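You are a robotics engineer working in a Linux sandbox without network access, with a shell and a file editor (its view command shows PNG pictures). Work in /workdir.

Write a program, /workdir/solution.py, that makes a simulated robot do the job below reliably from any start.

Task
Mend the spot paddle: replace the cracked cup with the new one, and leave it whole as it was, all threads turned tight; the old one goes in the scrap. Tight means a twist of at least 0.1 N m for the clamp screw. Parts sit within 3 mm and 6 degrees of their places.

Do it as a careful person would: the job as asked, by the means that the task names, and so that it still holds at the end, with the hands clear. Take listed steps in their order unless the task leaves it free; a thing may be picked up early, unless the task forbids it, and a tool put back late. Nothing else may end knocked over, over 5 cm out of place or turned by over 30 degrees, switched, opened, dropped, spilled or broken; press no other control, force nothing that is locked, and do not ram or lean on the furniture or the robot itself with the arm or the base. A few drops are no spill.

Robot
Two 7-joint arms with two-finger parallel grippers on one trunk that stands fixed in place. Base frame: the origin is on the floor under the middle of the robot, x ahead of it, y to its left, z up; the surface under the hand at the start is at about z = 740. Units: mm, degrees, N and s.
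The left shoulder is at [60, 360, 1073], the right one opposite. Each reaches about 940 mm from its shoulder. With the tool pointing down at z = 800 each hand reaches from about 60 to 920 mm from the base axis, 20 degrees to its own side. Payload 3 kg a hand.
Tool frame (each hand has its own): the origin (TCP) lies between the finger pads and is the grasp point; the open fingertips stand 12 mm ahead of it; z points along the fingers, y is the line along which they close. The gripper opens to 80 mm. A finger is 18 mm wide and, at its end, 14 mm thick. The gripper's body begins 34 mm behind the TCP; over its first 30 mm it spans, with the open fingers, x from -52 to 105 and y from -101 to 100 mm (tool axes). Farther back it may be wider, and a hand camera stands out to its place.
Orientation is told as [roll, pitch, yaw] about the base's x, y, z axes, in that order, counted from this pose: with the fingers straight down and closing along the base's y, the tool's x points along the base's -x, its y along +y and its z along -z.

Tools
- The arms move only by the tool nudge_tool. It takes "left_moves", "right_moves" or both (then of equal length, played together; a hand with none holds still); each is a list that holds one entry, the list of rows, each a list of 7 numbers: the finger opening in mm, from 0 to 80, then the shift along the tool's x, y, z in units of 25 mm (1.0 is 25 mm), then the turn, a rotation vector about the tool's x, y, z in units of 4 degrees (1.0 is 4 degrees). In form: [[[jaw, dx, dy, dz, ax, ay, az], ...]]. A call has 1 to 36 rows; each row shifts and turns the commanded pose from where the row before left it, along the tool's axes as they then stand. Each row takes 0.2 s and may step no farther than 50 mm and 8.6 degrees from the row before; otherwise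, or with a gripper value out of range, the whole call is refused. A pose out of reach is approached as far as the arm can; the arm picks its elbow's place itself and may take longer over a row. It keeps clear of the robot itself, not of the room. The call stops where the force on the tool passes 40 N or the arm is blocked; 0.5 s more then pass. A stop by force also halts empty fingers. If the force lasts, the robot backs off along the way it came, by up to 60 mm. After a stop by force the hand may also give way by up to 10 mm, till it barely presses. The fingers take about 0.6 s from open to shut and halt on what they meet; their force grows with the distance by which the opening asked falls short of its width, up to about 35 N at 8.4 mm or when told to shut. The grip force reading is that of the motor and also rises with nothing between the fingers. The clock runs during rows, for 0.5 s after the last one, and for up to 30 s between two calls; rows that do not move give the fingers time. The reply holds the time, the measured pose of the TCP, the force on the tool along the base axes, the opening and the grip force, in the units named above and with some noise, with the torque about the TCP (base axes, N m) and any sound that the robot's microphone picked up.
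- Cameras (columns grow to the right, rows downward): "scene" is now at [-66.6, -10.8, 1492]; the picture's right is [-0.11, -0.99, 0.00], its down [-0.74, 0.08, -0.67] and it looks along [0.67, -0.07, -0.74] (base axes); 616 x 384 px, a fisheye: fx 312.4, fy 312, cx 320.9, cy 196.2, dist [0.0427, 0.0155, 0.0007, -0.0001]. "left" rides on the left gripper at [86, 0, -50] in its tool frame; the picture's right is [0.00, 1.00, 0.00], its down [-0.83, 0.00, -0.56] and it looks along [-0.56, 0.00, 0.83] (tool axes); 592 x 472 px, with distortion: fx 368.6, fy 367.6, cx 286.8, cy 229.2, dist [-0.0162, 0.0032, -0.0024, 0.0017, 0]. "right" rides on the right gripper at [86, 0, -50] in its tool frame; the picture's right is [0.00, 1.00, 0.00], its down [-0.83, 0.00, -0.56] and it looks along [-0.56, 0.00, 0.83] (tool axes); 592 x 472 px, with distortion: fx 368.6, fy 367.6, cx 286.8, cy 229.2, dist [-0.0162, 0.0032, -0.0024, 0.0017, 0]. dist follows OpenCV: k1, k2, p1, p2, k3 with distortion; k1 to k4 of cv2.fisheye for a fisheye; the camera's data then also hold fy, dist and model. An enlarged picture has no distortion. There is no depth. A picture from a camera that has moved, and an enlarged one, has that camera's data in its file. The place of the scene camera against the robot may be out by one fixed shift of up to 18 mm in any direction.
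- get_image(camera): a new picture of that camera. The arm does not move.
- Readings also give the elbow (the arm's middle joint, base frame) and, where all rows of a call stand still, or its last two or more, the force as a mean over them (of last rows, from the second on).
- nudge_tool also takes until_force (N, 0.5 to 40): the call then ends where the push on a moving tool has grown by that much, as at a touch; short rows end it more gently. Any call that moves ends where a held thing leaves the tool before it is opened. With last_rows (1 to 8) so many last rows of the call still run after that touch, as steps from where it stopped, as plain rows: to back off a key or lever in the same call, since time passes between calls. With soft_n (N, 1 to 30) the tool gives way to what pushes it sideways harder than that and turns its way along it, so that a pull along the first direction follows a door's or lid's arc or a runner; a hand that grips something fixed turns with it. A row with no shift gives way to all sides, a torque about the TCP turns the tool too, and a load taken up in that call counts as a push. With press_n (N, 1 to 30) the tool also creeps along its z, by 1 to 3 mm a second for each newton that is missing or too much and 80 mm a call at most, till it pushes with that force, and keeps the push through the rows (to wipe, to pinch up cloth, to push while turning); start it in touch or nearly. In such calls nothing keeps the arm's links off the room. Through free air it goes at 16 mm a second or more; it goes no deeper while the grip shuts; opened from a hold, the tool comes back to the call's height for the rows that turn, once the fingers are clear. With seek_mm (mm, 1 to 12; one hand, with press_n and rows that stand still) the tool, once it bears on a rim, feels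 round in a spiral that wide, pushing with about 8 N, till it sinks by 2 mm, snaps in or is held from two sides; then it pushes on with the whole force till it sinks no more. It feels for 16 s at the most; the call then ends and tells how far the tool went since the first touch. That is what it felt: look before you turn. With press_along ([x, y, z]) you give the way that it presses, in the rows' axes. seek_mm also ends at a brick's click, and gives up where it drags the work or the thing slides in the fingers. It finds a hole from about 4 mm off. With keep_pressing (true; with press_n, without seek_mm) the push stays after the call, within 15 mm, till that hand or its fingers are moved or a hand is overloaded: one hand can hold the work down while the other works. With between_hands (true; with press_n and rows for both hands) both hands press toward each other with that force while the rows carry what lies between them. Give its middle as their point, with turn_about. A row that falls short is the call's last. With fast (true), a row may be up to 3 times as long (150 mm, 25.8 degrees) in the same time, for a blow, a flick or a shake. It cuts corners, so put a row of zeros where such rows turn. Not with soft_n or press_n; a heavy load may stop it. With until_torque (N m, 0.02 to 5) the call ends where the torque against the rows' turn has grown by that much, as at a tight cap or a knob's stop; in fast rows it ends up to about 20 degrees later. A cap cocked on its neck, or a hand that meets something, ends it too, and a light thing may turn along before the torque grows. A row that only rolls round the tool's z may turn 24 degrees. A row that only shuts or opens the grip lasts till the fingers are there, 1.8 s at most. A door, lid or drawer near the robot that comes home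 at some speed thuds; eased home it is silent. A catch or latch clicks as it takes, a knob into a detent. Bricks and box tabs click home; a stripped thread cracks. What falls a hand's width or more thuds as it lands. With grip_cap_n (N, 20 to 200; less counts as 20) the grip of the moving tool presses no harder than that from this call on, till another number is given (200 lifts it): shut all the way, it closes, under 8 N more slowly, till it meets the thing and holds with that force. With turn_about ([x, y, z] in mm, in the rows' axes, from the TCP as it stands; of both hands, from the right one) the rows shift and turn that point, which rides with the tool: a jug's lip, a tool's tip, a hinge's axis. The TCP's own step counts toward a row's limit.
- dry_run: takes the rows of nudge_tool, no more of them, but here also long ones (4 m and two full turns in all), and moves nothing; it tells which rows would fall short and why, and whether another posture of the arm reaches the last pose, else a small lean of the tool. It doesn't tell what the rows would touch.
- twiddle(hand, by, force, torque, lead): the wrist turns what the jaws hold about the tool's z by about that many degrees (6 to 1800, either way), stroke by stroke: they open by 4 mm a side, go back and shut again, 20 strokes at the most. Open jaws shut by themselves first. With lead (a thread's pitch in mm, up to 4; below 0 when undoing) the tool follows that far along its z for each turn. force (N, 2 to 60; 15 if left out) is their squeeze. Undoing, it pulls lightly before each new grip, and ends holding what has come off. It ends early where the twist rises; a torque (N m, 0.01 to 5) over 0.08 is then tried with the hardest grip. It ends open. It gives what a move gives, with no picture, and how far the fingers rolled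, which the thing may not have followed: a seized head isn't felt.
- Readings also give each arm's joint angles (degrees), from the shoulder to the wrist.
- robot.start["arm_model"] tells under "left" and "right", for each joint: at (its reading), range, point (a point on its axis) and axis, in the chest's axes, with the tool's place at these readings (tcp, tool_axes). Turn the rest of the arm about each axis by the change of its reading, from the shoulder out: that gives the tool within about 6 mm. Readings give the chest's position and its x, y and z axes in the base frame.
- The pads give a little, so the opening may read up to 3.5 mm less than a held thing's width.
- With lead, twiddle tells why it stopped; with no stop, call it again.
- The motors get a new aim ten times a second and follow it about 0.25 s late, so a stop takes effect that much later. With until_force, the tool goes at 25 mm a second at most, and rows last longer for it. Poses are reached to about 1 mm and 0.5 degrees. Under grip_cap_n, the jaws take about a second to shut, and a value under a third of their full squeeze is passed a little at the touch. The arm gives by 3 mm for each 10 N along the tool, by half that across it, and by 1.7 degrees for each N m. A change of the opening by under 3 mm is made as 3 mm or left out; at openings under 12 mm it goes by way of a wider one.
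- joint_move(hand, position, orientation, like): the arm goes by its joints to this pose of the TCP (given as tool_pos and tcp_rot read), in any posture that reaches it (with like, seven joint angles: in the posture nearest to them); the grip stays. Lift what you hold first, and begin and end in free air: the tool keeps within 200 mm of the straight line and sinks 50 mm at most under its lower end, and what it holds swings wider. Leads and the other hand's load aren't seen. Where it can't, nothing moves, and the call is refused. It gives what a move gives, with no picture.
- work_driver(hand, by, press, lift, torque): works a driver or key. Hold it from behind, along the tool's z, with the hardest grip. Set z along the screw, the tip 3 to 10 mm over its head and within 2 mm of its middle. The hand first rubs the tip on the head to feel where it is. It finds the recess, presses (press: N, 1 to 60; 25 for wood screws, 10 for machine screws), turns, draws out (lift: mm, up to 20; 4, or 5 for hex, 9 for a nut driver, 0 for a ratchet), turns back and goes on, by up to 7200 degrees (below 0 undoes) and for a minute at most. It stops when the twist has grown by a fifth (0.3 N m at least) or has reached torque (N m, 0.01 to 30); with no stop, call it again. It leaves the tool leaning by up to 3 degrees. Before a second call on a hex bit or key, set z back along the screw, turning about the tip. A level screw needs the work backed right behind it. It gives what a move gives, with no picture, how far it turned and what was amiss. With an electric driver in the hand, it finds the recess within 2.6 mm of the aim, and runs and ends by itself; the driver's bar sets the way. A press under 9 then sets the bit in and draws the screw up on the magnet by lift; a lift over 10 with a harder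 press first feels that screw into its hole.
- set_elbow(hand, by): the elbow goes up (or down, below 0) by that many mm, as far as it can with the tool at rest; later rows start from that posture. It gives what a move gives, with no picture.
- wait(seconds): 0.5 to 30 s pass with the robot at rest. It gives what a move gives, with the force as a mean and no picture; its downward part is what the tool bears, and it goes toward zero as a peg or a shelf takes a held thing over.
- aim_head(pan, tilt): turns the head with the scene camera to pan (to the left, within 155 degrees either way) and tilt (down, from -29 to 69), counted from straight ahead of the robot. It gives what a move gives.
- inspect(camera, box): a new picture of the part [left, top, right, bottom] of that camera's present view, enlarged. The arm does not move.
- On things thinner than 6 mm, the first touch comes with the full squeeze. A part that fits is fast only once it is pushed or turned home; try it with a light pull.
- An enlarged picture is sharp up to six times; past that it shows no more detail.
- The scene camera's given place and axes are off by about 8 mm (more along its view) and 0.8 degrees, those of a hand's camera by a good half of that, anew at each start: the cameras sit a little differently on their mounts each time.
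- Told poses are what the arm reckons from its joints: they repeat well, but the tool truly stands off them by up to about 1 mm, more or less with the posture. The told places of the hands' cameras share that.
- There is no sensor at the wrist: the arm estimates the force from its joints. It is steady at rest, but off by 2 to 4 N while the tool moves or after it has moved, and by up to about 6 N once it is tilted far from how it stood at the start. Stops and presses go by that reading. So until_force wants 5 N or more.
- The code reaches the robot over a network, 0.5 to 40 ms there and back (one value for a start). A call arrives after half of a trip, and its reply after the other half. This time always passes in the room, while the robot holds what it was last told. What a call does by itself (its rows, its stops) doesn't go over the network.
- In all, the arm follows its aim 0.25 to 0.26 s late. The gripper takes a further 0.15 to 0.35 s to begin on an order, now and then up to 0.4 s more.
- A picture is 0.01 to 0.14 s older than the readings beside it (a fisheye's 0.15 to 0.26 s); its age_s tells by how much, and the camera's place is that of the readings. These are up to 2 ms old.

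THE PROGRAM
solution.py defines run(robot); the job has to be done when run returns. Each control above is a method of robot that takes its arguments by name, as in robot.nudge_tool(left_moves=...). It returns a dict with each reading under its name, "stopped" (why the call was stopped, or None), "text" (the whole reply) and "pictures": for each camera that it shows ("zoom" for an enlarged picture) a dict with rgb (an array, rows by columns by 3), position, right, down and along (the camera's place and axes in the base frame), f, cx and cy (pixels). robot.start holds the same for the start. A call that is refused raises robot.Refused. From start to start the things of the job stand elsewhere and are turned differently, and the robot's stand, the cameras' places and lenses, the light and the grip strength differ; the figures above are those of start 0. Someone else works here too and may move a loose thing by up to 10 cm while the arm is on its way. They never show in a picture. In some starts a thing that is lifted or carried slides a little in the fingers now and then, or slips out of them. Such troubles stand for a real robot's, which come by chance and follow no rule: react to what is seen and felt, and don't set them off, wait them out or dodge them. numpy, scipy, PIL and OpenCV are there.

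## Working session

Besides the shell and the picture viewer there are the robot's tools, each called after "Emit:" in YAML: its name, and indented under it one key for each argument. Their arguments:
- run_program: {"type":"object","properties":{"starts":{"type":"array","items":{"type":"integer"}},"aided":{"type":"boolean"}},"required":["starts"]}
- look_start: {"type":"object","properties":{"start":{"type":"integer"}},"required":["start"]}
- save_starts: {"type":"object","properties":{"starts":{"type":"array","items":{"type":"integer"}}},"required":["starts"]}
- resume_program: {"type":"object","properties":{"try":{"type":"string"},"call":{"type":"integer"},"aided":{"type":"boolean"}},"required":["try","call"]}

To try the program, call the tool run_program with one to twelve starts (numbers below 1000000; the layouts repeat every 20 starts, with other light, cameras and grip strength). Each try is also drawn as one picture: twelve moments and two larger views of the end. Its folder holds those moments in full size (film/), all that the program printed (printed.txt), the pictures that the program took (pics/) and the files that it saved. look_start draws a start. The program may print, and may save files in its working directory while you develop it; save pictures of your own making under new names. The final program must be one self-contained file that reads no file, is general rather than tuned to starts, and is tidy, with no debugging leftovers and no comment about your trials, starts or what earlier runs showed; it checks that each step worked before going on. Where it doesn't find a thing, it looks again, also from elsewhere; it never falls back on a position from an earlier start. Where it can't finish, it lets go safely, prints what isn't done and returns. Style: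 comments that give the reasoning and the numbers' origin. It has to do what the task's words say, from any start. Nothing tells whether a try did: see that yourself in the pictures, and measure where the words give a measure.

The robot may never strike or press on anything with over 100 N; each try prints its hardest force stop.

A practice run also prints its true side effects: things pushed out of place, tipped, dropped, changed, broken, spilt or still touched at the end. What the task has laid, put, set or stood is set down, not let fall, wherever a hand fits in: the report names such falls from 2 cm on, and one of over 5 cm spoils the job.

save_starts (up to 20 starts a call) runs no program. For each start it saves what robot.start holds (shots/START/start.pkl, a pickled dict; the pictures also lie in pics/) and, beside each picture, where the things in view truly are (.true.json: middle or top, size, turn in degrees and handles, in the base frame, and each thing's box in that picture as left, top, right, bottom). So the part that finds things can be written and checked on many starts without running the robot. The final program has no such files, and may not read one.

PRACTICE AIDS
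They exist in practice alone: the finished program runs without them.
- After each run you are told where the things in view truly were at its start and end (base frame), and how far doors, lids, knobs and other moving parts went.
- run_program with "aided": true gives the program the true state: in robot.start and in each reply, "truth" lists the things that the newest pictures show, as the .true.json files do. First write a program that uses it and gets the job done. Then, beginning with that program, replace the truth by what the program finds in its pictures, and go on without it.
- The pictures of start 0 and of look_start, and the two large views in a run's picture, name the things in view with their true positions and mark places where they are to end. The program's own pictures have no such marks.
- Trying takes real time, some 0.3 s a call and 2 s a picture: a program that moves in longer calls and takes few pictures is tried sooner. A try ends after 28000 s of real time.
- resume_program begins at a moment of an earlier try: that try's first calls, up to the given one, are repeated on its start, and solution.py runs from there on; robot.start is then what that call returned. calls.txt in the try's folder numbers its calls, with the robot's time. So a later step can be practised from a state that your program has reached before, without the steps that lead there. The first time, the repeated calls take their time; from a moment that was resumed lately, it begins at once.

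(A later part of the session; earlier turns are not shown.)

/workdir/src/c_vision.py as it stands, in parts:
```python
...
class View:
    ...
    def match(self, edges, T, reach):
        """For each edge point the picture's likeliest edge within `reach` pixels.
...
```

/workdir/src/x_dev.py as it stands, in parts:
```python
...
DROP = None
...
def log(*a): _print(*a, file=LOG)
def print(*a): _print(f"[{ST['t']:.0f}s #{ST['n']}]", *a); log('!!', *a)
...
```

Emit:
run_program:
  starts: [160,161,162,163,164,165,166,167,168,169,172,178]
  aided: true

```text
start 160: the program ran to its end; ended at 895 s after 416 calls; force stops 0; side effects: none; picture: runs/033_start160/film.png
truly, at the start (base frame, mm): new cup middle [595.0, 250.0, 765.0], turned -90.0 degrees; rubber pad strip middle [455.0, 50.0, 794.0], turned -90.0 degrees; clamp bar middle [455.0, 50.0, 801.0], turned -90.0 degrees; screw cover middle [455.0, 50.0, 813.0], turned -90.0 degrees; cracked cup middle [414.0, 50.0, 783.0], turned -90.0 degrees; scrap top [575.0, -90.0, 752.0], turned -90.0 degrees; cross screwdriver middle [435.0, -208.0, 763.0], turned 0.0 degrees; red scrap tray middle [575.0, -90.0, 760.0], turned -90.0 degrees; paddle carrier middle [427.0, 50.0, 780.0], turned -90.0 degrees; spot paddle board middle [485.0, 50.0, 756.0], turned -90.0 degrees; spot paddle leaflet middle [786.0, 60.0, 873.0], turned -86.0 degrees
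truly, at the end (base frame, mm): new cup middle [416.0, 49.0, 783.0], turned -90.0 degrees; rubber pad strip middle [457.0, 50.0, 794.0], turned -90.0 degrees; clamp bar middle [457.0, 50.0, 801.0], turned -90.0 degrees; clamp screw middle [457.0, 85.0, 796.0], turned 170.0 degrees; clamp screw middle [456.0, 13.0, 796.0], turned 159.0 degrees; screw cover middle [456.0, 49.0, 813.0], turned -90.0 degrees; cracked cup middle [576.0, -90.0, 769.0], turned -90.0 degrees; scrap top [575.0, -90.0, 752.0], turned -90.0 degrees; sponge middle [640.0, 820.0, 820.0]
truly, parts that move: disinfectant spray trigger turns from 0 (shut) to 22 (open) degrees: -0 at the start, -0 to -0 on the way, -0 at the end
[888s #413] The paddle is mended.
cpu 21

start 161: the program ran to its end; ended at 1066 s after 524 calls; force stops 1, the hardest at 40 N; side effects: none; picture: runs/033_start161/film.png
truly, at the start (base frame, mm): new cup middle [629.0, -31.0, 765.0], turned 11.0 degrees; rubber pad strip middle [505.0, -50.0, 794.0], turned -90.0 degrees; clamp bar middle [505.0, -50.0, 801.0], turned -90.0 degrees; screw cover middle [505.0, -50.0, 813.0], turned -90.0 degrees; cracked cup middle [464.0, -50.0, 783.0], turned -90.0 degrees; scrap top [625.0, -190.0, 752.0], turned -90.0 degrees; cross screwdriver middle [485.0, -308.0, 763.0], turned 0.0 degrees; red scrap tray middle [625.0, -190.0, 760.0], turned -90.0 degrees; paddle carrier middle [477.0, -50.0, 780.0], turned -90.0 degrees; spot paddle board middle [535.0, -50.0, 756.0], turned -90.0 degrees; spot paddle leaflet middle [836.0, -3.0, 873.0], turned -94.0 degrees
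truly, at the end (base frame, mm): new cup middle [463.0, -51.0, 783.0], turned -90.0 degrees; rubber pad strip middle [503.0, -51.0, 794.0], turned -90.0 degrees; clamp bar middle [503.0, -51.0, 801.0], turned -90.0 degrees; clamp screw middle [503.0, -14.0, 796.0], turned 157.0 degrees; clamp screw middle [503.0, -86.0, 796.0], turned 162.0 degrees; screw cover middle [503.0, -50.0, 813.0], turned -90.0 degrees; cracked cup middle [624.0, -191.0, 769.0], turned 180.0 degrees; scrap top [625.0, -190.0, 752.0], turned -90.0 degrees; cross screwdriver middle [485.0, -308.0, 763.0], turned 0.0 degrees; sponge middle [690.0, 720.0, 820.0]; disinfectant spray middle [680.0, 867.0, 917.0], turned 0.0 degrees
[459s #223] Trying again: the pad strip slipped out of the fingers.
[505s #253] Trying again: the pad strip slipped out of the fingers.
[555s #289] Trying again: the pad strip has to be taken another way.
[579s #307] Trying again: the pad strip slipped out of the fingers.
[1059s #521] The paddle is mended.
cpu 29

start 162: the program ran to its end; ended at 939 s after 437 calls; force stops 0; side effects: none; picture: runs/033_start162/film.png
truly, at the start (base frame, mm): new cup middle [695.0, 250.0, 765.0], turned -90.0 degrees; rubber pad strip middle [555.0, 50.0, 794.0], turned -90.0 degrees; clamp bar middle [555.0, 50.0, 801.0], turned -90.0 degrees; screw cover middle [555.0, 50.0, 813.0], turned -90.0 degrees; cracked cup middle [514.0, 50.0, 783.0], turned -90.0 degrees; scrap top [675.0, -90.0, 752.0], turned -90.0 degrees; red scrap tray middle [675.0, -90.0, 760.0], turned -90.0 degrees; cross screwdriver middle [535.0, -208.0, 763.0], turned 0.0 degrees; paddle carrier middle [527.0, 50.0, 780.0], turned -90.0 degrees; spot paddle board middle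 [585.0, 50.0, 756.0], turned -90.0 degrees; spot paddle leaflet middle [881.0, 18.0, 873.0], turned -87.0 degrees
truly, at the end (base frame, mm): new cup middle [513.0, 50.0, 783.0], turned -90.0 degrees; rubber pad strip middle [554.0, 50.0, 794.0], turned -89.0 degrees; clamp bar middle [554.0, 51.0, 801.0], turned -90.0 degrees; clamp screw middle [554.0, 86.0, 796.0], turned -179.0 degrees; clamp screw middle [554.0, 14.0, 796.0], turned 164.0 degrees; screw cover middle [554.0, 50.0, 813.0], turned -90.0 degrees; cracked cup middle [675.0, -91.0, 769.0], turned 180.0 degrees; scrap top [675.0, -90.0, 752.0], turned -90.0 degrees
[933s #434] The paddle is mended.
cpu 23

start 163: the program ran to its end; ended at 915 s after 425 calls; force stops 0; side effects: none; picture: runs/033_start163/film.png
truly, at the start (base frame, mm): new cup middle [523.0, 139.0, 765.0], turned -83.0 degrees; clamp bar middle [405.0, 0.0, 801.0], turned -90.0 degrees; screw cover middle [405.0, 0.0, 813.0], turned -90.0 degrees; cracked cup middle [364.0, 0.0, 783.0], turned -90.0 degrees; scrap top [525.0, -140.0, 752.0], turned -90.0 degrees; red scrap tray middle [525.0, -140.0, 760.0], turned -90.0 degrees; cross screwdriver middle [385.0, -258.0, 763.0], turned 0.0 degrees; spot paddle leaflet middle [745.0, -25.0, 873.0], turned -85.0 degrees; grey sorting bin middle [900.0, -395.0, 767.0], turned -90.0 degrees; paddle carrier middle [377.0, 0.0, 780.0], turned -90.0 degrees; spot paddle board middle [435.0, 0.0, 756.0], turned -90.0 degrees
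truly, at the end (base frame, mm): new cup middle [363.0, -3.0, 783.0], turned -89.0 degrees; rubber pad strip middle [404.0, -3.0, 794.0], turned -89.0 degrees; clamp bar middle [404.0, -3.0, 801.0], turned -89.0 degrees; clamp screw middle [404.0, 33.0, 796.0], turned 102.0 degrees; clamp screw middle [404.0, -39.0, 796.0], turned -159.0 degrees; screw cover middle [404.0, -3.0, 813.0], turned -90.0 degrees; cracked cup middle [527.0, -140.0, 769.0], turned 90.0 degrees; scrap top [525.0, -140.0, 752.0], turned -90.0 degrees; sponge middle [590.0, 770.0, 820.0]; cross screwdriver middle [385.0, -258.0, 763.0], turned 0.0 degrees
truly, parts that move: disinfectant spray trigger turns from 0 (shut) to 22 (open) degrees: -0 at the start, -0 to -0 on the way, -0 at the end
[908s #422] The paddle is mended.
cpu 23

start 164: the program ran to its end; ended at 931 s after 433 calls; force stops 0; side effects: none; picture: runs/033_start164/film.png
truly, at the start (base frame, mm): new cup middle [669.0, 193.0, 765.0], turned -109.0 degrees; rubber pad strip middle [505.0, -100.0, 794.0], turned -90.0 degrees; clamp bar middle [505.0, -100.0, 801.0], turned -90.0 degrees; screw cover middle [505.0, -100.0, 813.0], turned -90.0 degrees; cracked cup middle [464.0, -100.0, 783.0], turned -90.0 degrees; scrap top [625.0, -240.0, 752.0], turned -90.0 degrees; cross screwdriver middle [485.0, -358.0, 763.0], turned 0.0 degrees; red scrap tray middle [625.0, -240.0, 760.0], turned -90.0 degrees; paddle carrier middle [477.0, -100.0, 780.0], turned -90.0 degrees; spot paddle board middle [535.0, -100.0, 756.0], turned -90.0 degrees; spot paddle leaflet middle [861.0, -134.0, 873.0], turned -95.0 degrees
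truly, at the end (base frame, mm): new cup middle [464.0, -101.0, 783.0], turned -90.0 degrees; rubber pad strip middle [504.0, -101.0, 794.0], turned -90.0 degrees; clamp bar middle [504.0, -101.0, 801.0], turned -90.0 degrees; clamp screw middle [504.0, -137.0, 796.0], turned 107.0 degrees; screw cover middle [504.0, -101.0, 813.0], turned -90.0 degrees; cracked cup middle [625.0, -240.0, 769.0], turned 90.0 degrees; scrap top [625.0, -240.0, 752.0], turned -90.0 degrees; cross screwdriver middle [485.0, -358.0, 763.0], turned 0.0 degrees; sponge middle [690.0, 670.0, 820.0]; disinfectant spray middle [680.0, 817.0, 917.0], turned 0.0 degrees
[924s #430] The paddle is mended.
cpu 23

start 165: the program ran to its end; ended at 955 s after 450 calls; force stops 1, the hardest at 40 N; side effects: none; picture: runs/033_start165/film.png
truly, at the start (base frame, mm): new cup middle [485.0, 229.0, 765.0], turned -173.0 degrees; rubber pad strip middle [405.0, -50.0, 794.0], turned -90.0 degrees; clamp bar middle [405.0, -50.0, 801.0], turned -90.0 degrees; screw cover middle [405.0, -50.0, 813.0], turned -90.0 degrees; cracked cup middle [364.0, -50.0, 783.0], turned -90.0 degrees; scrap top [525.0, -190.0, 752.0], turned -90.0 degrees; red scrap tray middle [525.0, -190.0, 760.0], turned -90.0 degrees; cross screwdriver middle [385.0, -308.0, 763.0], turned 0.0 degrees; spot paddle leaflet middle [726.0, 7.0, 873.0], turned -92.0 degrees; paddle carrier middle [377.0, -50.0, 780.0], turned -90.0 degrees; spot paddle board middle [435.0, -50.0, 756.0], turned -90.0 degrees
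truly, at the end (base frame, mm): new cup middle [365.0, -54.0, 783.0], turned -89.0 degrees; rubber pad strip middle [406.0, -53.0, 794.0], turned -90.0 degrees; clamp bar middle [406.0, -53.0, 801.0], turned -89.0 degrees; clamp screw middle [407.0, -17.0, 796.0], turned 164.0 degrees; clamp screw middle [405.0, -89.0, 796.0], turned 166.0 degrees; screw cover middle [406.0, -53.0, 813.0], turned -90.0 degrees; cracked cup middle [526.0, -190.0, 769.0], turned -90.0 degrees; scrap top [525.0, -190.0, 752.0], turned -90.0 degrees; sponge middle [590.0, 720.0, 820.0]; cross screwdriver middle [385.0, -308.0, 763.0], turned 0.0 degrees; disinfectant spray middle [580.0, 867.0, 917.0], turned 0.0 degrees
truly, parts that move: disinfectant spray trigger turns from 0 (shut) to 22 (open) degrees: -0 at the start, -0 to -0 on the way, -0 at the end
[949s #447] The paddle is mended.
cpu 22

start 166: the program ran to its end; ended at 898 s after 417 calls; force stops 0; side effects: none; picture: runs/033_start166/film.png
truly, at the start (base frame, mm): new cup middle [597.0, 69.0, 765.0], turned -128.0 degrees; rubber pad strip middle [455.0, -50.0, 794.0], turned -90.0 degrees; clamp bar middle [455.0, -50.0, 801.0], turned -90.0 degrees; screw cover middle [455.0, -50.0, 813.0], turned -90.0 degrees; cracked cup middle [414.0, -50.0, 783.0], turned -90.0 degrees; scrap top [575.0, -190.0, 752.0], turned -90.0 degrees; cross screwdriver middle [435.0, -308.0, 763.0], turned 0.0 degrees; red scrap tray middle [575.0, -190.0, 760.0], turned -90.0 degrees; paddle carrier middle [427.0, -50.0, 780.0], turned -90.0 degrees; spot paddle board middle [485.0, -50.0, 756.0], turned -90.0 degrees; spot paddle leaflet middle [797.0, -92.0, 873.0], turned -86.0 degrees
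truly, at the end (base frame, mm): new cup middle [414.0, -51.0, 783.0], turned -90.0 degrees; rubber pad strip middle [454.0, -51.0, 794.0], turned -91.0 degrees; clamp bar middle [454.0, -51.0, 801.0], turned -91.0 degrees; clamp screw middle [454.0, -15.0, 796.0], turned 166.0 degrees; clamp screw middle [454.0, -87.0, 796.0], turned 176.0 degrees; screw cover middle [454.0, -51.0, 813.0], turned -90.0 degrees; cracked cup middle [576.0, -190.0, 769.0], turned 0.0 degrees; scrap top [575.0, -190.0, 752.0], turned -90.0 degrees; sponge middle [640.0, 720.0, 820.0]; cross screwdriver middle [435.0, -308.0, 763.0], turned 0.0 degrees; disinfectant spray middle [630.0, 867.0, 917.0], turned 0.0 degrees
truly, parts that move: disinfectant spray trigger turns from 0 (shut) to 22 (open) degrees: -0 at the start, -0 to -0 on the way, -0 at the end
[891s #414] The paddle is mended.
cpu 21

start 167: the program ran to its end; ended at 897 s after 412 calls; force stops 0; side effects: none; picture: runs/033_start167/film.png
truly, at the start (base frame, mm): new cup middle [591.0, 112.0, 765.0], turned 88.0 degrees; rubber pad strip middle [455.0, 0.0, 794.0], turned -90.0 degrees; clamp bar middle [455.0, 0.0, 801.0], turned -90.0 degrees; screw cover middle [455.0, 0.0, 813.0], turned -90.0 degrees; cracked cup middle [414.0, 0.0, 783.0], turned -90.0 degrees; scrap top [575.0, -140.0, 752.0], turned -90.0 degrees; cross screwdriver middle [435.0, -258.0, 763.0], turned 0.0 degrees; red scrap tray middle [575.0, -140.0, 760.0], turned -90.0 degrees; paddle carrier middle [427.0, 0.0, 780.0], turned -90.0 degrees; spot paddle board middle [485.0, 0.0, 756.0], turned -90.0 degrees; spot paddle leaflet middle [824.0, -36.0, 873.0], turned -87.0 degrees
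truly, at the end (base frame, mm): new cup middle [415.0, -3.0, 783.0], turned -89.0 degrees; rubber pad strip middle [455.0, -2.0, 794.0], turned -89.0 degrees; clamp bar middle [455.0, -2.0, 801.0], turned -89.0 degrees; clamp screw middle [455.0, 34.0, 796.0], turned 162.0 degrees; clamp screw middle [455.0, -38.0, 796.0], turned 151.0 degrees; screw cover middle [455.0, -2.0, 813.0], turned -90.0 degrees; cracked cup middle [576.0, -141.0, 769.0], turned -180.0 degrees; scrap top [575.0, -140.0, 752.0], turned -90.0 degrees; sponge middle [640.0, 770.0, 820.0]; cross screwdriver middle [435.0, -258.0, 763.0], turned 0.0 degrees
[891s #409] The paddle is mended.
cpu 21

start 168: the program ran to its end; ended at 898 s after 411 calls; force stops 0; side effects: none; picture: runs/033_start168/film.png
truly, at the start (base frame, mm): new cup middle [647.0, 48.0, 765.0], turned -126.0 degrees; rubber pad strip middle [505.0, -100.0, 794.0], turned -90.0 degrees; clamp bar middle [505.0, -100.0, 801.0], turned -90.0 degrees; screw cover middle [505.0, -100.0, 813.0], turned -90.0 degrees; cracked cup middle [464.0, -100.0, 783.0], turned -90.0 degrees; scrap top [625.0, -240.0, 752.0], turned -90.0 degrees; paddle carrier middle [477.0, -100.0, 780.0], turned -90.0 degrees; cross screwdriver middle [485.0, -358.0, 763.0], turned 0.0 degrees; spot paddle board middle [535.0, -100.0, 756.0], turned -90.0 degrees; red scrap tray middle [625.0, -240.0, 760.0], turned -90.0 degrees; spot paddle leaflet middle [836.0, -73.0, 873.0], turned -90.0 degrees
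truly, at the end (base frame, mm): new cup middle [465.0, -100.0, 783.0], turned -89.0 degrees; rubber pad strip middle [505.0, -100.0, 794.0], turned -88.0 degrees; clamp bar middle [506.0, -100.0, 801.0], turned -89.0 degrees; clamp screw middle [505.0, -64.0, 796.0], turned 109.0 degrees; clamp screw middle [506.0, -136.0, 796.0], turned -162.0 degrees; screw cover middle [506.0, -100.0, 813.0], turned -90.0 degrees; cracked cup middle [627.0, -240.0, 769.0], turned -90.0 degrees; scrap top [625.0, -240.0, 752.0], turned -90.0 degrees; cross screwdriver middle [485.0, -358.0, 763.0], turned 0.0 degrees; sponge middle [690.0, 670.0, 820.0]; disinfectant spray middle [680.0, 817.0, 917.0], turned 0.0 degrees
truly, parts that move: disinfectant spray trigger turns from 0 (shut) to 22 (open) degrees: -0 at the start, -0 to -0 on the way, -0 at the end
[891s #408] The paddle is mended.
cpu 20

start 169: the program ran to its end; ended at 888 s after 419 calls; force stops 1, the hardest at 40 N; side effects: none; picture: runs/033_start169/film.png
truly, at the start (base frame, mm): new cup middle [595.0, 200.0, 765.0], turned -90.0 degrees; clamp bar middle [455.0, 0.0, 801.0], turned -90.0 degrees; screw cover middle [455.0, 0.0, 813.0], turned -90.0 degrees; cracked cup middle [414.0, 0.0, 783.0], turned -90.0 degrees; scrap top [575.0, -140.0, 752.0], turned -90.0 degrees; red scrap tray middle [575.0, -140.0, 760.0], turned -90.0 degrees; spot paddle leaflet middle [779.0, -4.0, 873.0], turned -92.0 degrees; cross screwdriver middle [435.0, -258.0, 763.0], turned 0.0 degrees; spot paddle board middle [485.0, 0.0, 756.0], turned -90.0 degrees; paddle carrier middle [427.0, 0.0, 780.0], turned -90.0 degrees
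truly, at the end (base frame, mm): new cup middle [416.0, -1.0, 783.0], turned -90.0 degrees; rubber pad strip middle [456.0, 0.0, 794.0], turned -90.0 degrees; clamp bar middle [456.0, 0.0, 801.0], turned -90.0 degrees; clamp screw middle [456.0, 36.0, 796.0], turned 166.0 degrees; clamp screw middle [456.0, -36.0, 796.0], turned 153.0 degrees; screw cover middle [456.0, 0.0, 813.0], turned -90.0 degrees; cracked cup middle [575.0, -141.0, 769.0], turned 180.0 degrees; scrap top [575.0, -140.0, 752.0], turned -90.0 degrees; sponge middle [640.0, 770.0, 820.0]; cross screwdriver middle [435.0, -258.0, 763.0], turned 0.0 degrees
[881s #416] The paddle is mended.
cpu 21

start 172: the program ran to its end; ended at 997 s after 453 calls; force stops 0; side effects: none; picture: runs/033_start172/film.png
truly, at the start (base frame, mm): new cup middle [535.0, 118.0, 765.0], turned -173.0 degrees; rubber pad strip middle [405.0, 0.0, 794.0], turned -90.0 degrees; clamp bar middle [405.0, 0.0, 801.0], turned -90.0 degrees; screw cover middle [405.0, 0.0, 813.0], turned -90.0 degrees; cracked cup middle [364.0, 0.0, 783.0], turned -90.0 degrees; scrap top [525.0, -140.0, 752.0], turned -90.0 degrees; red scrap tray middle [525.0, -140.0, 760.0], turned -90.0 degrees; spot paddle leaflet middle [760.0, -50.0, 873.0], turned -87.0 degrees; cross screwdriver middle [385.0, -258.0, 763.0], turned 0.0 degrees; spot paddle board middle [435.0, 0.0, 756.0], turned -90.0 degrees; paddle carrier middle [377.0, 0.0, 780.0], turned -90.0 degrees
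truly, at the end (base frame, mm): new cup middle [364.0, -1.0, 783.0], turned -90.0 degrees; rubber pad strip middle [405.0, -1.0, 794.0], turned -90.0 degrees; clamp bar middle [405.0, -1.0, 801.0], turned -90.0 degrees; clamp screw middle [405.0, 35.0, 796.0], turned 99.0 degrees; clamp screw middle [404.0, -37.0, 796.0], turned 156.0 degrees; screw cover middle [405.0, -1.0, 813.0], turned -90.0 degrees; cracked cup middle [526.0, -140.0, 769.0], turned -180.0 degrees; scrap top [525.0, -140.0, 752.0], turned -90.0 degrees; sponge middle [590.0, 770.0, 820.0]; cross screwdriver middle [385.0, -258.0, 763.0], turned 0.0 degrees
[991s #450] The paddle is mended.
cpu 23

start 178: the program ran to its end; ended at 629 s after 338 calls; force stops 0; side effects: none; picture: runs/033_start178/film.png
truly, at the start (base frame, mm): new cup middle [535.0, 109.0, 765.0], turned 159.0 degrees; rubber pad strip middle [405.0, 50.0, 794.0], turned -90.0 degrees; clamp bar middle [405.0, 50.0, 801.0], turned -90.0 degrees; screw cover middle [405.0, 50.0, 813.0], turned -90.0 degrees; cracked cup middle [364.0, 50.0, 783.0], turned -90.0 degrees; scrap top [525.0, -90.0, 752.0], turned -90.0 degrees; cross screwdriver middle [385.0, -208.0, 763.0], turned 0.0 degrees; red scrap tray middle [525.0, -90.0, 760.0], turned -90.0 degrees; paddle carrier middle [377.0, 50.0, 780.0], turned -90.0 degrees; spot paddle board middle [435.0, 50.0, 756.0], turned -90.0 degrees; spot paddle leaflet middle [728.0, 102.0, 873.0], turned -92.0 degrees
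truly, at the end (base frame, mm): new cup middle [365.0, 49.0, 783.0], turned -90.0 degrees; rubber pad strip middle [405.0, 49.0, 794.0], turned -90.0 degrees; clamp bar middle [395.0, 120.0, 784.0], turned -91.0 degrees; clamp screw middle [365.0, -85.0, 763.0], turned 136.0 degrees; clamp screw middle [365.0, -130.0, 763.0], turned 133.0 degrees; screw cover middle [313.0, 241.0, 762.0], turned -91.0 degrees; cracked cup middle [524.0, -90.0, 769.0], turned 90.0 degrees; scrap top [525.0, -90.0, 752.0], turned -90.0 degrees; sponge middle [590.0, 820.0, 820.0]; disinfectant spray trigger middle [580.0, 930.0, 979.0], turned to -0.0 degrees (shut 0.0, open 22.0)
truly, parts that move: disinfectant spray trigger turns from 0 (shut) to 22 (open) degrees: -0 at the start, -0 to -0 on the way, -0 at the end
[500s #245] Trying again: the pad strip slipped out of the fingers.
[566s #297] Trying again: the clamp bar slipped out of the fingers.
[621s #335] Giving up: the clamp bar lies so that it cannot be grasped. Not done: fit the clamp bar; do up the left screw; do up the right screw; press the cover on.
cpu 26
```

```bash
cd /workdir; cp solution.py tmp/solution_033.py; grep -A60 "> bring left clamp bar carrier" runs/033_start178/log.txt | cut -c1-175 | head -60; for s in 161 165 169; do grep -B2 "passed its limit" runs/033_start$s/log.txt | cut -c1-150; done
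```

```text
> bring left clamp bar carrier [ 0.  0. 49.  0.  0.  0.]
> confirm left clamp bar carrier [ 0.  0. 49.  0.  0.  0.]
  284 550.2 l [404.1, 49.1, 872.7] [-0.1, 0.0, -90.4] F[-0.1, -0.1, 1.2] gap 28.2 j7 -91.7  
FIT v50 carrier True 0.85 0.80 at [404.4  48.9 747.7  -0.1   0.1  -0.3] moved [-0.3 -0.3 -0.2 -0.1  0.1  0.1] ERR [-1.5  0.1 -0.7] yaw -0.3 tilt 0/0
  286 552.9 l [369.1, 239.5, 817.8] [0.0, -0.2, -90.1] F[0.4, 0.1, 2.0] gap 34.4 j7 -121.0  
FIT v51 clamp bar True 0.93 0.86 at [369.2 240.1 755.8  -0.1   0.   -0.1] moved [-0.3  0.5 -0.2  0.1  0.  -0. ] ERR [-0.8  0.1  0.3] yaw -0.1 tilt 0/0
> pick left clamp bar [  0.    0.   16.5 127.3 127.3   0. ]
  288 554.4 l [369.2, 240.6, 788.4] [0.1, -0.2, -90.0] F[0.4, -0.4, 1.6] gap 34.4 j7 -125.5  
  289 556.9 l [369.6, 239.9, 774.4] [0.0, -0.2, -90.0] F[0.6, -0.2, 1.0] gap 34.4 j7 -127.5  
  290 557.8 l [369.7, 239.9, 772.7] [0.0, -0.2, -90.1] F[0.8, 0.0, 0.9] gap 34.4 j7 -127.7  
  291 558.9 l [369.8, 239.8, 772.7] [0.0, -0.2, -90.1] F[0.9, 0.1, 1.0] gap 20.8 j7 -127.7  
  292 559.8 l [369.9, 240.0, 781.2] [0.0, -0.2, -90.1] F[-0.1, 0.4, -0.5] gap 20.8 j7 -126.5  
  293 560.8 l [369.8, 240.3, 790.3] [0.0, -0.2, -90.1] F[-0.3, -0.1, -0.9] gap 20.8 j7 -125.2  
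  294 561.7 l [369.8, 240.3, 799.4] [0.1, -0.2, -90.1] F[-1.1, -0.1, -0.2] gap 20.8 j7 -123.8  
  295 562.6 l [369.7, 240.6, 808.3] [0.0, -0.2, -90.1] F[0.7, 0.3, 0.1] gap 20.8 j7 -122.5  
> put left carrier [ 0.  0. 49.  0.  0.  0.]
  296 564.8 l [397.1, 89.8, 842.6] [0.0, 0.0, -90.0] F[0.0, 0.0, 1.5] gap 0.0 j7 -97.6 row 9 (left hand): the held thing left the tool; the commanded pose is 
  297 566.3 l [397.0, 89.8, 842.5] [0.0, -0.2, -90.1] F[0.2, -0.2, 1.2] gap 0.0 j7 -97.8  
!! Trying again: the clamp bar slipped out of the fingers.
  298 567.4 l [396.9, 89.8, 842.5] [0.0, -0.2, -90.1] F[0.2, -0.3, 1.1] gap 34.1 j7 -97.8  
  299 568.8 l [396.6, 90.0, 872.1] [0.0, -0.2, -90.0] F[0.1, 0.1, 0.8] gap 34.1 j7 -95.3  
> find left clamp bar
  300 571.7 l [460.4, 99.2, 943.5] [-0.1, -0.1, -168.7] F[0.6, 0.2, 1.2] gap 34.1 j7 -164.5  
  302 574.9 l [392.5, 152.8, 943.6] [0.3, 0.0, -83.6] F[1.3, -0.5, 1.8] gap 34.1 j7 -93.7  
  304 578.0 l [333.5, 91.2, 943.0] [0.1, 0.0, 1.1] F[0.4, 1.2, 0.2] gap 34.1 j7 -2.7  
SEEK v52 clamp bar (array([387.9,  95.7, 760.6, -64.5, -68.4, -65.6]), [0.41, 1.0], 'ERR [ -7.5 -19.8 -23.1] yaw -84.0 tilt 87/41') 1.2
  306 580.8 l [391.5, 52.7, 902.0] [0.0, 0.1, -1.8] F[-0.4, -0.6, 0.7] gap 34.1 j7 -6.9  
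  308 584.0 l [406.2, 62.4, 902.5] [-0.1, 0.0, -87.1] F[-0.4, -0.7, 0.0] gap 34.1 j7 -91.5  
  310 587.2 l [417.9, 48.1, 902.2] [0.2, -0.1, -172.2] F[0.5, -0.3, 0.8] gap 34.1 j7 -170.2  
FIT v53 clamp bar False 0.61 0.32 at [404.2  49.3 789.9   2.7  -0.2  -0.2] moved [  7.3 -40.7 -35.8   2.8  -0.2  -0.1] ERR [  9.2 -71.   10.3] yaw 0.8 tilt 3/41
  312 589.0 l [401.0, 100.6, 861.6] [0.1, -0.1, -168.5] F[0.3, -0.5, 1.3] gap 34.1 j7 -174.5  
  314 592.1 l [388.5, 113.2, 861.8] [0.2, -0.1, -83.5] F[-0.5, -0.1, 1.0] gap 34.1 j7 -94.8  
  316 595.3 l [374.9, 102.2, 861.5] [0.1, -0.1, 1.7] F[0.6, 0.5, 1.1] gap 34.1 j7 -8.9  
FIT v54 clamp bar False 0.24 0.98 at [386.9  94.6 761.7 -62.5 -69.  -63.1] moved [-10.1   4.6 -63.9 -62.3 -69.  -63.1] ERR [ -8.7 -21.  -22.1] yaw -81.0 tilt 87/41
  318 597.3 l [370.6, 52.1, 943.8] [-0.1, -0.1, 0.6] F[0.0, 0.8, 0.7] gap 34.1 j7 -0.5  
  320 600.4 l [431.5, 112.7, 943.2] [-0.1, 0.0, -84.6] F[0.1, 0.7, 0.7] gap 34.1 j7 -89.9  
  322 603.6 l [497.4, 58.8, 943.2] [0.3, -0.2, -169.6] F[-0.4, 0.2, 0.6] gap 34.1 j7 -160.6  
SEEK v55 clamp bar (array([430.2,  53.4, 759.5,   0.3,  93.5,   0.3]), [0.51, 1.0], 'ERR [ 39.7 -66.6 -24.8] yaw 1.0 tilt 93/41') 1.1
  324 606.3 l [417.9, 48.9, 902.3] [0.1, 0.1, -171.9] F[0.4, 0.8, -0.3] gap 34.1 j7 -159.1  
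  326 609.4 l [406.6, 62.3, 901.8] [0.1, 0.0, -86.9] F[0.9, 0.4, 0.8] gap 34.1 j7 -86.0  
  328 612.6 l [391.6, 51.8, 901.7] [0.2, -0.1, -1.9] F[0.6, 0.0, 0.7] gap 34.1 j7 -4.4  
FIT v56 clamp bar False 0.79 0.28 at [404.6  48.6 788.    0.5   0.2  -0.6] moved [  7.7 -41.4 -37.7   0.6   0.2  -0.5] ERR [  9.6 -71.4   8.5] yaw 0.4 tilt 1/41
  330 614.4 l [421.8, 56.3, 859.4] [-0.1, -0.2, 0.7] F[0.6, 0.7, 1.0] gap 34.1 j7 -6.0  
  332 617.6 l [436.6, 66.8, 859.5] [-0.2, 0.1, -84.1] F[0.1, 0.0, 1.2] gap 34.1 j7 -89.5  
  334 620.8 l [447.4, 53.3, 859.6] [-0.1, 0.0, -169.2] F[0.6, 0.3, -0.2] gap 34.1 j7 -167.1  
FIT v57 clamp bar True 0.53 1.00 at [428.4  54.1 760.7   0.4  91.4  -0.1] moved [ 31.5 -35.7 -65.    0.3  91.4   0.1] ERR [ 37.9 -65.9 -23.4] yaw 0.7 tilt 91/41
> confirm left clamp bar carrier [ 0.  0. 49.  0.  0.  0.]
!! Giving up: the clamp bar lies so that it cannot be grasped. Not done: fit the clamp bar; do up the left screw; do up the right screw; press the cover on.
  336 621.8 l [447.5, 53.3, 859.6] [-0.1, 0.0, -169.1] F[0.7, 0.1, -0.1] gap 34.1 j7 -167.1  
  337 623.1 l [448.0, 53.4, 889.5] [-0.1, 0.0, -169.2] F[-0.5, 0.0, 0.2] gap 34.1 j7 -164.5  
  338 628.7 l [420.7, 560.3, 1051.1] [0.1, 0.3, -0.1] F[0.7, -0.5, 0.5] gap 34.1 j7 -64.5  
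  376 676.3 r [464.5, -184.9, 784.8] [-0.4, -0.1, 0.2] F[-0.6, -0.3, 5.6] gap 18.2 j7 50.9  
  377 677.4 r [465.4, -184.7, 785.7] [-0.3, -0.1, 0.2] F[0.5, 0.0, -1.0] gap 18.2 j7 50.5  
  378 678.4 r [465.4, -184.7, 785.8] [-0.3, -0.1, 0.2] F[-0.5, 0.2, 0.0] gap 9.0 j7 50.5 row 1 (right hand): F passed its limit at 40 N (the readings 
  358 760.8 r [405.6, -87.8, 818.3] [0.3, 0.3, 131.6] F[-1.4, -3.1, 1.1] gap 9.6 j7 -115.2  
  359 770.9 r [405.7, -88.3, 819.3] [0.1, 0.2, 131.5] F[-1.8, -2.2, 2.9] gap 9.0 j7 -115.1  
  360 777.8 r [405.2, -88.5, 819.0] [0.5, 0.0, 131.6] F[1.1, -0.4, 1.2] gap 9.3 j7 -115.1 row 20 (right hand): F passed its limit at 40 N (the reading
  333 679.9 r [415.8, -180.9, 787.7] [0.2, 0.2, 0.7] F[0.0, 0.5, -0.7] gap 16.7 j7 57.4  
  334 680.6 r [415.8, -180.9, 787.7] [0.2, 0.2, 0.7] F[0.0, 0.4, -0.7] gap 16.7 j7 57.4  
  335 684.1 r [415.3, -180.7, 785.1] [0.2, 0.2, 0.7] F[-0.4, 0.6, -1.4] gap 16.7 j7 58.0 row 15 (right hand): F passed its limit at 40 N (the readings
```

View /workdir/runs/033_start178/film.png

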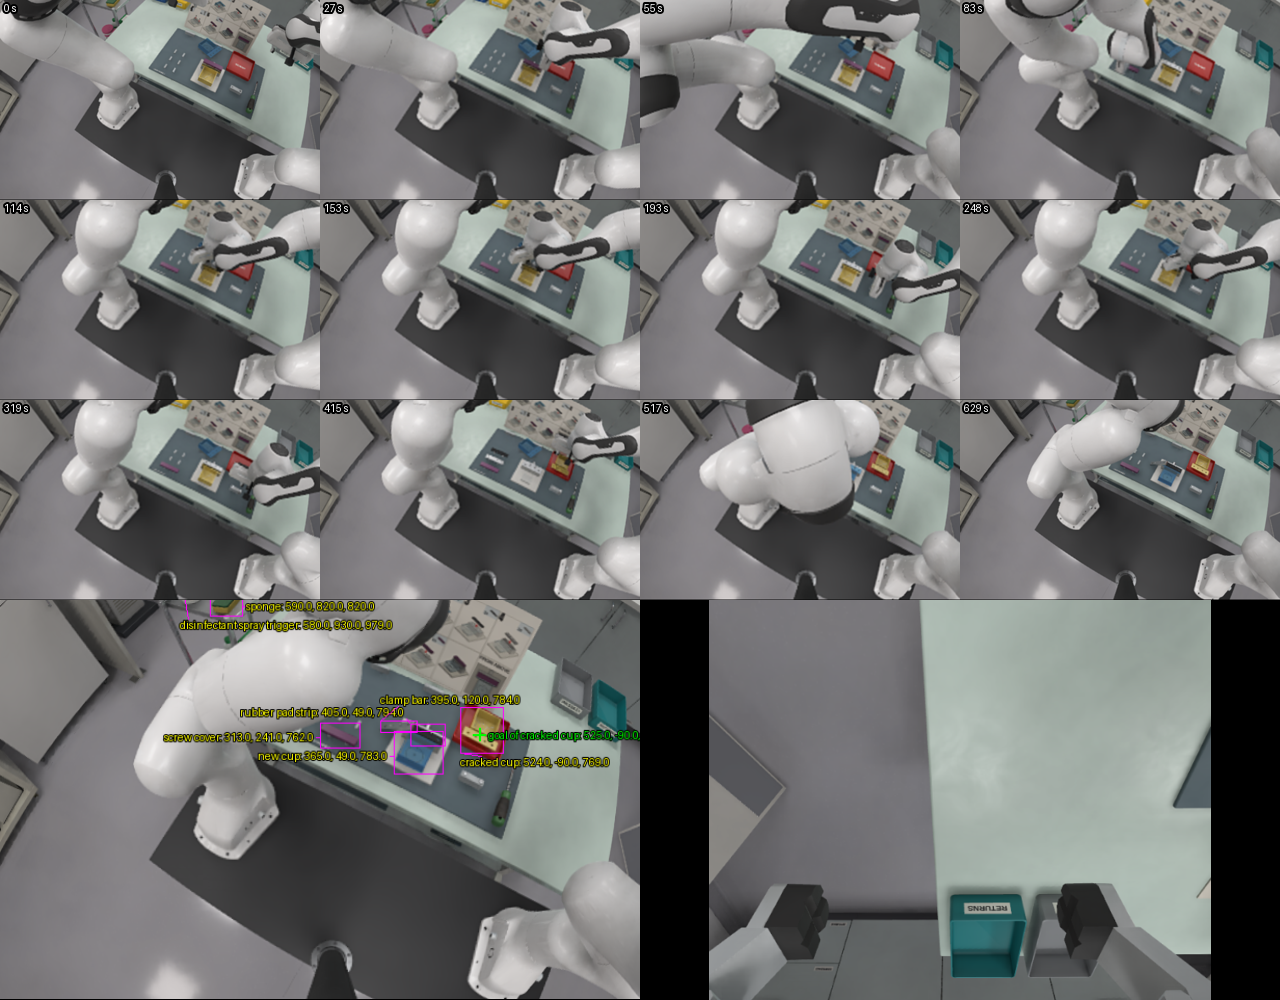

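```bash
cd /workdir && grep -A125 "> bring left pad strip carrier" runs/033_start161/log.txt | cut -c1-150 | sed 's/; the commanded.*//' | awk '/^  / {l[n++%3]=$0; if ($0 ~ /left the tool|changed/) {print l[(n-2)%3]; print $0}; next} {print}' | head -70
```

```text
> bring left pad strip carrier [ 0.  0. 44.  0.  0.  0.]
> confirm left pad strip carrier [ 0.  0. 44.  0.  0.  0.]
FIT v35 carrier True 0.85 0.69 at [504.  -48.7 748.1  -0.   -0.    0.1] moved [-0.4  0.  -0.1 -0.1 -0.   0. ] ERR [-0.   0.3 -0.4] yaw 0.1 tilt 0/0
FIT v36 pad strip True 0.95 1.00 at [527.3 140.7 755.9   0.1   0.   -0.2] moved [ 0.2  0.1  0.1 -0.   0.  -0. ] ERR [0.3 0.7 0.4] yaw -0.2 tilt 0/0
> pick left pad strip [  0.  -46.   12.9 127.3 127.3   0. ]
> put left carrier [ 0.  0. 44.  0.  0.  0.]
  221 456.3 l [527.5, 95.0, 804.8] [0.0, 0.1, -90.2] F[0.5, -0.6, -0.6] gap 21.0 j7 -39.7  
  222 457.6 l [522.5, 51.8, 836.7] [0.0, 0.2, -90.1] F[0.4, 0.8, 1.1] gap 0.0 j7 -37.9 row 4 (left hand): the held thing left the tool
!! Trying again: the pad strip slipped out of the fingers.
> find left pad strip
SEEK v37 pad strip (array([526. , 127.1, 756.1,   0.2,   0. ,  -0. ]), [0.98, 1.0], 'ERR [0.  1.1 0.6] yaw -0.0 tilt 0/0') 1.2
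FIT v38 pad strip False 0.71 0.04 at [504.2 -48.3 787.3   0.2  -0.4  -0.1] moved [ -17.8 -145.9  -35.7    0.2   -0.4    0.1] ERR [ -21.8 -174.4   31.8
FIT v39 pad strip True 0.96 1.00 at [526.  126.9 756.   -0.    0.7  -0.1] moved [  3.4  29.5 -67.1  -0.1   0.7   0.1] ERR [0.1 0.9 0.5] yaw -0.1 tilt 
> confirm left pad strip carrier [ 0.  0. 44.  0.  0.  0.]
FIT v40 carrier True 0.86 0.75 at [504.1 -48.6 748.    0.   -0.1   0. ] moved [ 0.1  0.1 -0.   0.  -0.  -0. ] ERR [ 0.   0.4 -0.4] yaw 0.0 tilt 0/0
FIT v41 pad strip True 0.95 1.00 at [525.8 127.  756.    0.    0.7   0. ] moved [-0.3  0.1  0.   0.1 -0.   0.1] ERR [-0.2  1.   0.5] yaw 0.0 tilt 1/0
> pick left pad strip [  0.  -46.   12.9 127.3 127.3   0. ]
  251 501.9 l [526.0, 81.0, 768.7] [-0.5, -0.2, -90.1] F[0.0, 0.7, -0.8] gap 21.0 j7 -24.0  
  252 503.1 l [526.2, 81.1, 778.3] [-0.5, -0.2, -90.1] F[0.9, 0.9, -1.3] gap 0.0 j7 -24.7 row 2 (left hand): the held thing left the tool; the command
!! Trying again: the pad strip slipped out of the fingers.
> find left pad strip
SEEK v42 pad strip (array([526.3, 126.6, 755.2,   0.2,  -0.3,  -0.2]), [0.99, 1.0], 'ERR [ 0.3  0.6 -0.3] yaw -0.2 tilt 0/0') 1.1
FIT v43 pad strip True 0.57 0.84 at [526.3 141.4 755.7  -0.    0.1  -0.2] moved [ 0.3 14.3 -9.8 -0.1 -0.4 -0.1] ERR [ 0.3 15.4  0.2] yaw -0.2 tilt 0/0
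> confirm left pad strip carrier [ 0.  0. 44.  0.  0.  0.]
FIT v44 carrier True 0.87 0.69 at [503.8 -48.7 748.   -0.   -0.    0. ] moved [-0.3 -0.1 -0.  -0.   0.  -0. ] ERR [-0.2  0.3 -0.5] yaw 0.0 tilt 0/0
FIT v45 pad strip True 0.72 1.00 at [526.1 149.  755.7  -0.    0.1  -0.1] moved [-0.2  7.6  0.   0.   0.   0. ] ERR [ 0.1 23.   0.2] yaw -0.1 tilt 0/0
> pick left pad strip [  0.  -46.   12.9 127.3 127.3   0. ]
> put left carrier [ 0.  0. 44.  0.  0.  0.]
HELD v46 pad strip 0.63 [-0.5  0.   0.4  0.   0.5 -0.2] ERR [-0.  23.6  0.3] yaw 0.7 tilt 1/0
FIT v47 carrier True 0.95 0.60 at [503.8 -49.  747.9   0.   -0.1   0. ] moved [ 0.  -0.3 -0.1  0.  -0.   0. ] ERR [-0.2  0.  -0.6] yaw 0.0 tilt 0/0
  284 547.1 l [504.0, -95.6, 826.0] [0.2, 0.6, -89.6] F[0.4, -0.9, 0.3] gap 20.7 j7 -13.0  
  285 549.2 l [504.1, -96.2, 822.7] [0.3, 1.2, -89.5] F[0.1, 0.2, -0.8] gap 20.7 j7 -12.8 row 6 (left hand): F changed by as much as was asked; the co
  285 549.2 l [504.1, -96.2, 822.7] [0.3, 1.2, -89.5] F[0.1, 0.2, -0.8] gap 20.7 j7 -12.8 row 6 (left hand): F changed by as much as was asked; the co
  286 550.9 l [504.1, -95.9, 822.8] [0.0, 0.4, -89.9] F[0.0, 0.0, -1.0] gap 20.7 j7 -13.5 row 4 (left hand): F changed by as much as was asked; the co
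HELD v48 pad strip 0.92 [23.6  0.3 -0.6  0.  -1.6  0.3] ERR [-0.2 -0.7 -1.1] yaw 0.2 tilt 1/2
  286 550.9 l [504.1, -95.9, 822.8] [0.0, 0.4, -89.9] F[0.0, 0.0, -1.0] gap 20.7 j7 -13.5 row 4 (left hand): F changed by as much as was asked; the co
  288 552.8 l [504.3, -96.0, 822.7] [-0.2, 0.4, -89.8] F[0.5, -0.2, -1.3] gap 20.7 j7 -13.6 row 5 (left hand): F changed by as much as was asked; the 
!! Trying again: the pad strip has to be taken another way.
> put left board [ -8. 190.   8.   0.   0.   0.]
HELD v49 pad strip 0.9 [-0.4 -0.   0.4  0.  -0.6 -0.2] ERR [-0.1  0.5 -0.1] yaw -0.1 tilt 1/1
> confirm left pad strip carrier [ 0.  0. 44.  0.  0.  0.]
FIT v50 carrier True 0.86 0.72 at [503.9 -48.8 748.   -0.   -0.    0.1] moved [ 0.1  0.2  0.1 -0.   0.   0. ] ERR [-0.2  0.2 -0.5] yaw 0.1 tilt 0/0
FIT v51 pad strip True 0.96 1.00 at [527.3 140.5 755.8   0.   -0.   -0.1] moved [ 0.3 -0.1  0.1  0.  -0.  -0.2] ERR [0.3 0.5 0.3] yaw -0.1 tilt 0/0
> pick left pad strip [  0.  -46.   12.9 127.3 127.3   0. ]
  305 576.6 l [527.1, 94.7, 777.8] [0.0, 0.0, -90.4] F[0.4, -0.5, -0.6] gap 21.0 j7 -22.4  
  306 577.7 l [527.6, 94.8, 786.9] [0.1, 0.0, -90.4] F[0.7, 0.7, -1.3] gap 0.0 j7 -23.1 row 2 (left hand): the held thing left the tool
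!! Trying again: the pad strip slipped out of the fingers.
> find left pad strip
SEEK v52 pad strip (array([528. , 139.2, 755.5,   0.2,   1.8,  -0.6]), [0.99, 1.0], 'ERR [0.1 1.2 0. ] yaw 0.4 tilt 2/0') 1.1
FIT v53 pad strip True 0.98 1.00 at [528.1 139.2 755.8   0.    0.5  -0.7] moved [  0.2  -1.4 -18.4   0.    0.5  -0.3] ERR [0.1 1.2 0.3] yaw 0.3 tilt 1
> confirm left pad strip carrier [ 0.  0. 44.  0.  0.  0.]
FIT v54 carrier True 0.84 0.76 at [503.9 -48.9 747.9   0.   -0.1  -0. ] moved [-0.  -0.1 -0.1  0.  -0.  -0.1] ERR [-0.2  0.1 -0.6] yaw -0.0 tilt 0/0
FIT v55 pad strip True 0.94 1.00 at [528.2 139.1 755.9   0.1   0.5  -0.6] moved [ 0.1 -0.1  0.1  0.  -0.   0. ] ERR [0.2 1.1 0.4] yaw 0.4 tilt 1/0
> pick left pad strip [  0.  -46.   12.9 127.3 127.3   0. ]
```

```bash
cd /workdir && for f in runs/0*/log.txt; do awk -v f=$f '/^> pick/ {what=$0; t0=0} /^  / { if (t0==0 && what!="" && $0 ~ /gap/) {match($0,/gap [0-9.]+/); g=substr($0,RSTART+4,RLENGTH-4)+0; if (pg>g+5) {t0=$2; p0=$4$5$6}}; match($0,/gap [0-9.]+/); pg=substr($0,RSTART+4,RLENGTH-4)+0; if ($0 ~ /left the tool/) print substr(f,6,12), substr(what,8,22), "t", $2-t0, p0, $4$5$6}' $f; done
```

```text
028_start121 left pad strip [  0.   t 4.6 [502.8,-96.9,804.7] [525.9,78.5,836.9]
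033_start161 left pad strip [  0.   t 5.1 [527.3,94.9,769.4] [522.5,51.8,836.7]
033_start161 left pad strip [  0.   t 1.2 [526.0,81.0,768.7] [526.2,81.1,778.3]
033_start161 left pad strip [  0.   t 2 [527.1,94.9,768.5] [527.6,94.8,786.9]
033_start178 left pad strip [  0.   t 2.1 [426.6,194.0,768.7] [426.7,193.7,786.5]
033_start178 left clamp bar [  0.   t 5.9 [369.8,239.8,772.7] [397.1,89.8,842.6]
```

```bash
cd /workdir && cat > ev.py <<'E'
import glob,re,sys,collections,numpy as np
n=collections.Counter(); ev=collections.defaultdict(list)
for f in sorted(glob.glob('runs/0*/log.txt')):
    if int(f[5:8])<int(sys.argv[1]): continue
    first=False; what=None; t=0
    for l in open(f):
        if l.startswith('  '):
            try: t=float(l.split()[1])
            except: pass
        if l.startswith('> pick'): what=re.match(r'> pick \w+ ([a-z ]+) \[',l).group(1); n[what]+=1; first=True
        if 'slipped' in l: ev[f[5:17]].append(f'{what}@{t:.0f}:DROP'); first=False
        if l.startswith('HELD') and first:
            first=False; v=[np.array(x.split(),float) for x in re.findall(r'\[([-0-9. ]+)\]',l)]; v=[x for x in v if len(x)==6]
            if v and (abs(v[0][2])>1.5 or abs(v[0][4])>3): ev[f[5:17]].append(f'{what}@{t:.0f}:{v[0][2]:.1f}mm/{v[0][4]:.0f}')
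print(dict(n))
for k,v in ev.items(): print(k,*v,sep=' | ')
E
python ev.py 0; grep -l "left the tool\|slipped" runs/*/printed.txt | wc -l
```

```text
{'screw cover': 46, 'left screw': 59, 'right screw': 46, 'clamp bar': 54, 'pad strip': 68, 'cracked cup': 33, 'new cup': 38}
027_start121 | clamp bar@306:-1.6mm/2 | pad strip@328:-0.9mm/8 | cracked cup@366:-4.2mm/4
027_start132 | screw cover@57:-1.7mm/-2
028_start121 | pad strip@325:DROP
031_start141 | screw cover@56:-2.8mm/0 | new cup@411:-2.9mm/4
031_start143 | new cup@643:-2.8mm/4
031_start152 | new cup@408:-4.5mm/-6
033_start160 | right screw@290:0.2mm/6 | clamp bar@485:1.6mm/0
033_start161 | new cup@429:-2.4mm/4 | pad strip@459:DROP | pad strip@505:DROP | pad strip@579:DROP
033_start164 | clamp bar@343:-3.2mm/1
033_start166 | right screw@289:-0.2mm/5
033_start167 | clamp bar@322:-2.9mm/0
033_start172 | new cup@453:-1.9mm/2
033_start178 | pad strip@500:DROP | clamp bar@566:DROP
10
```

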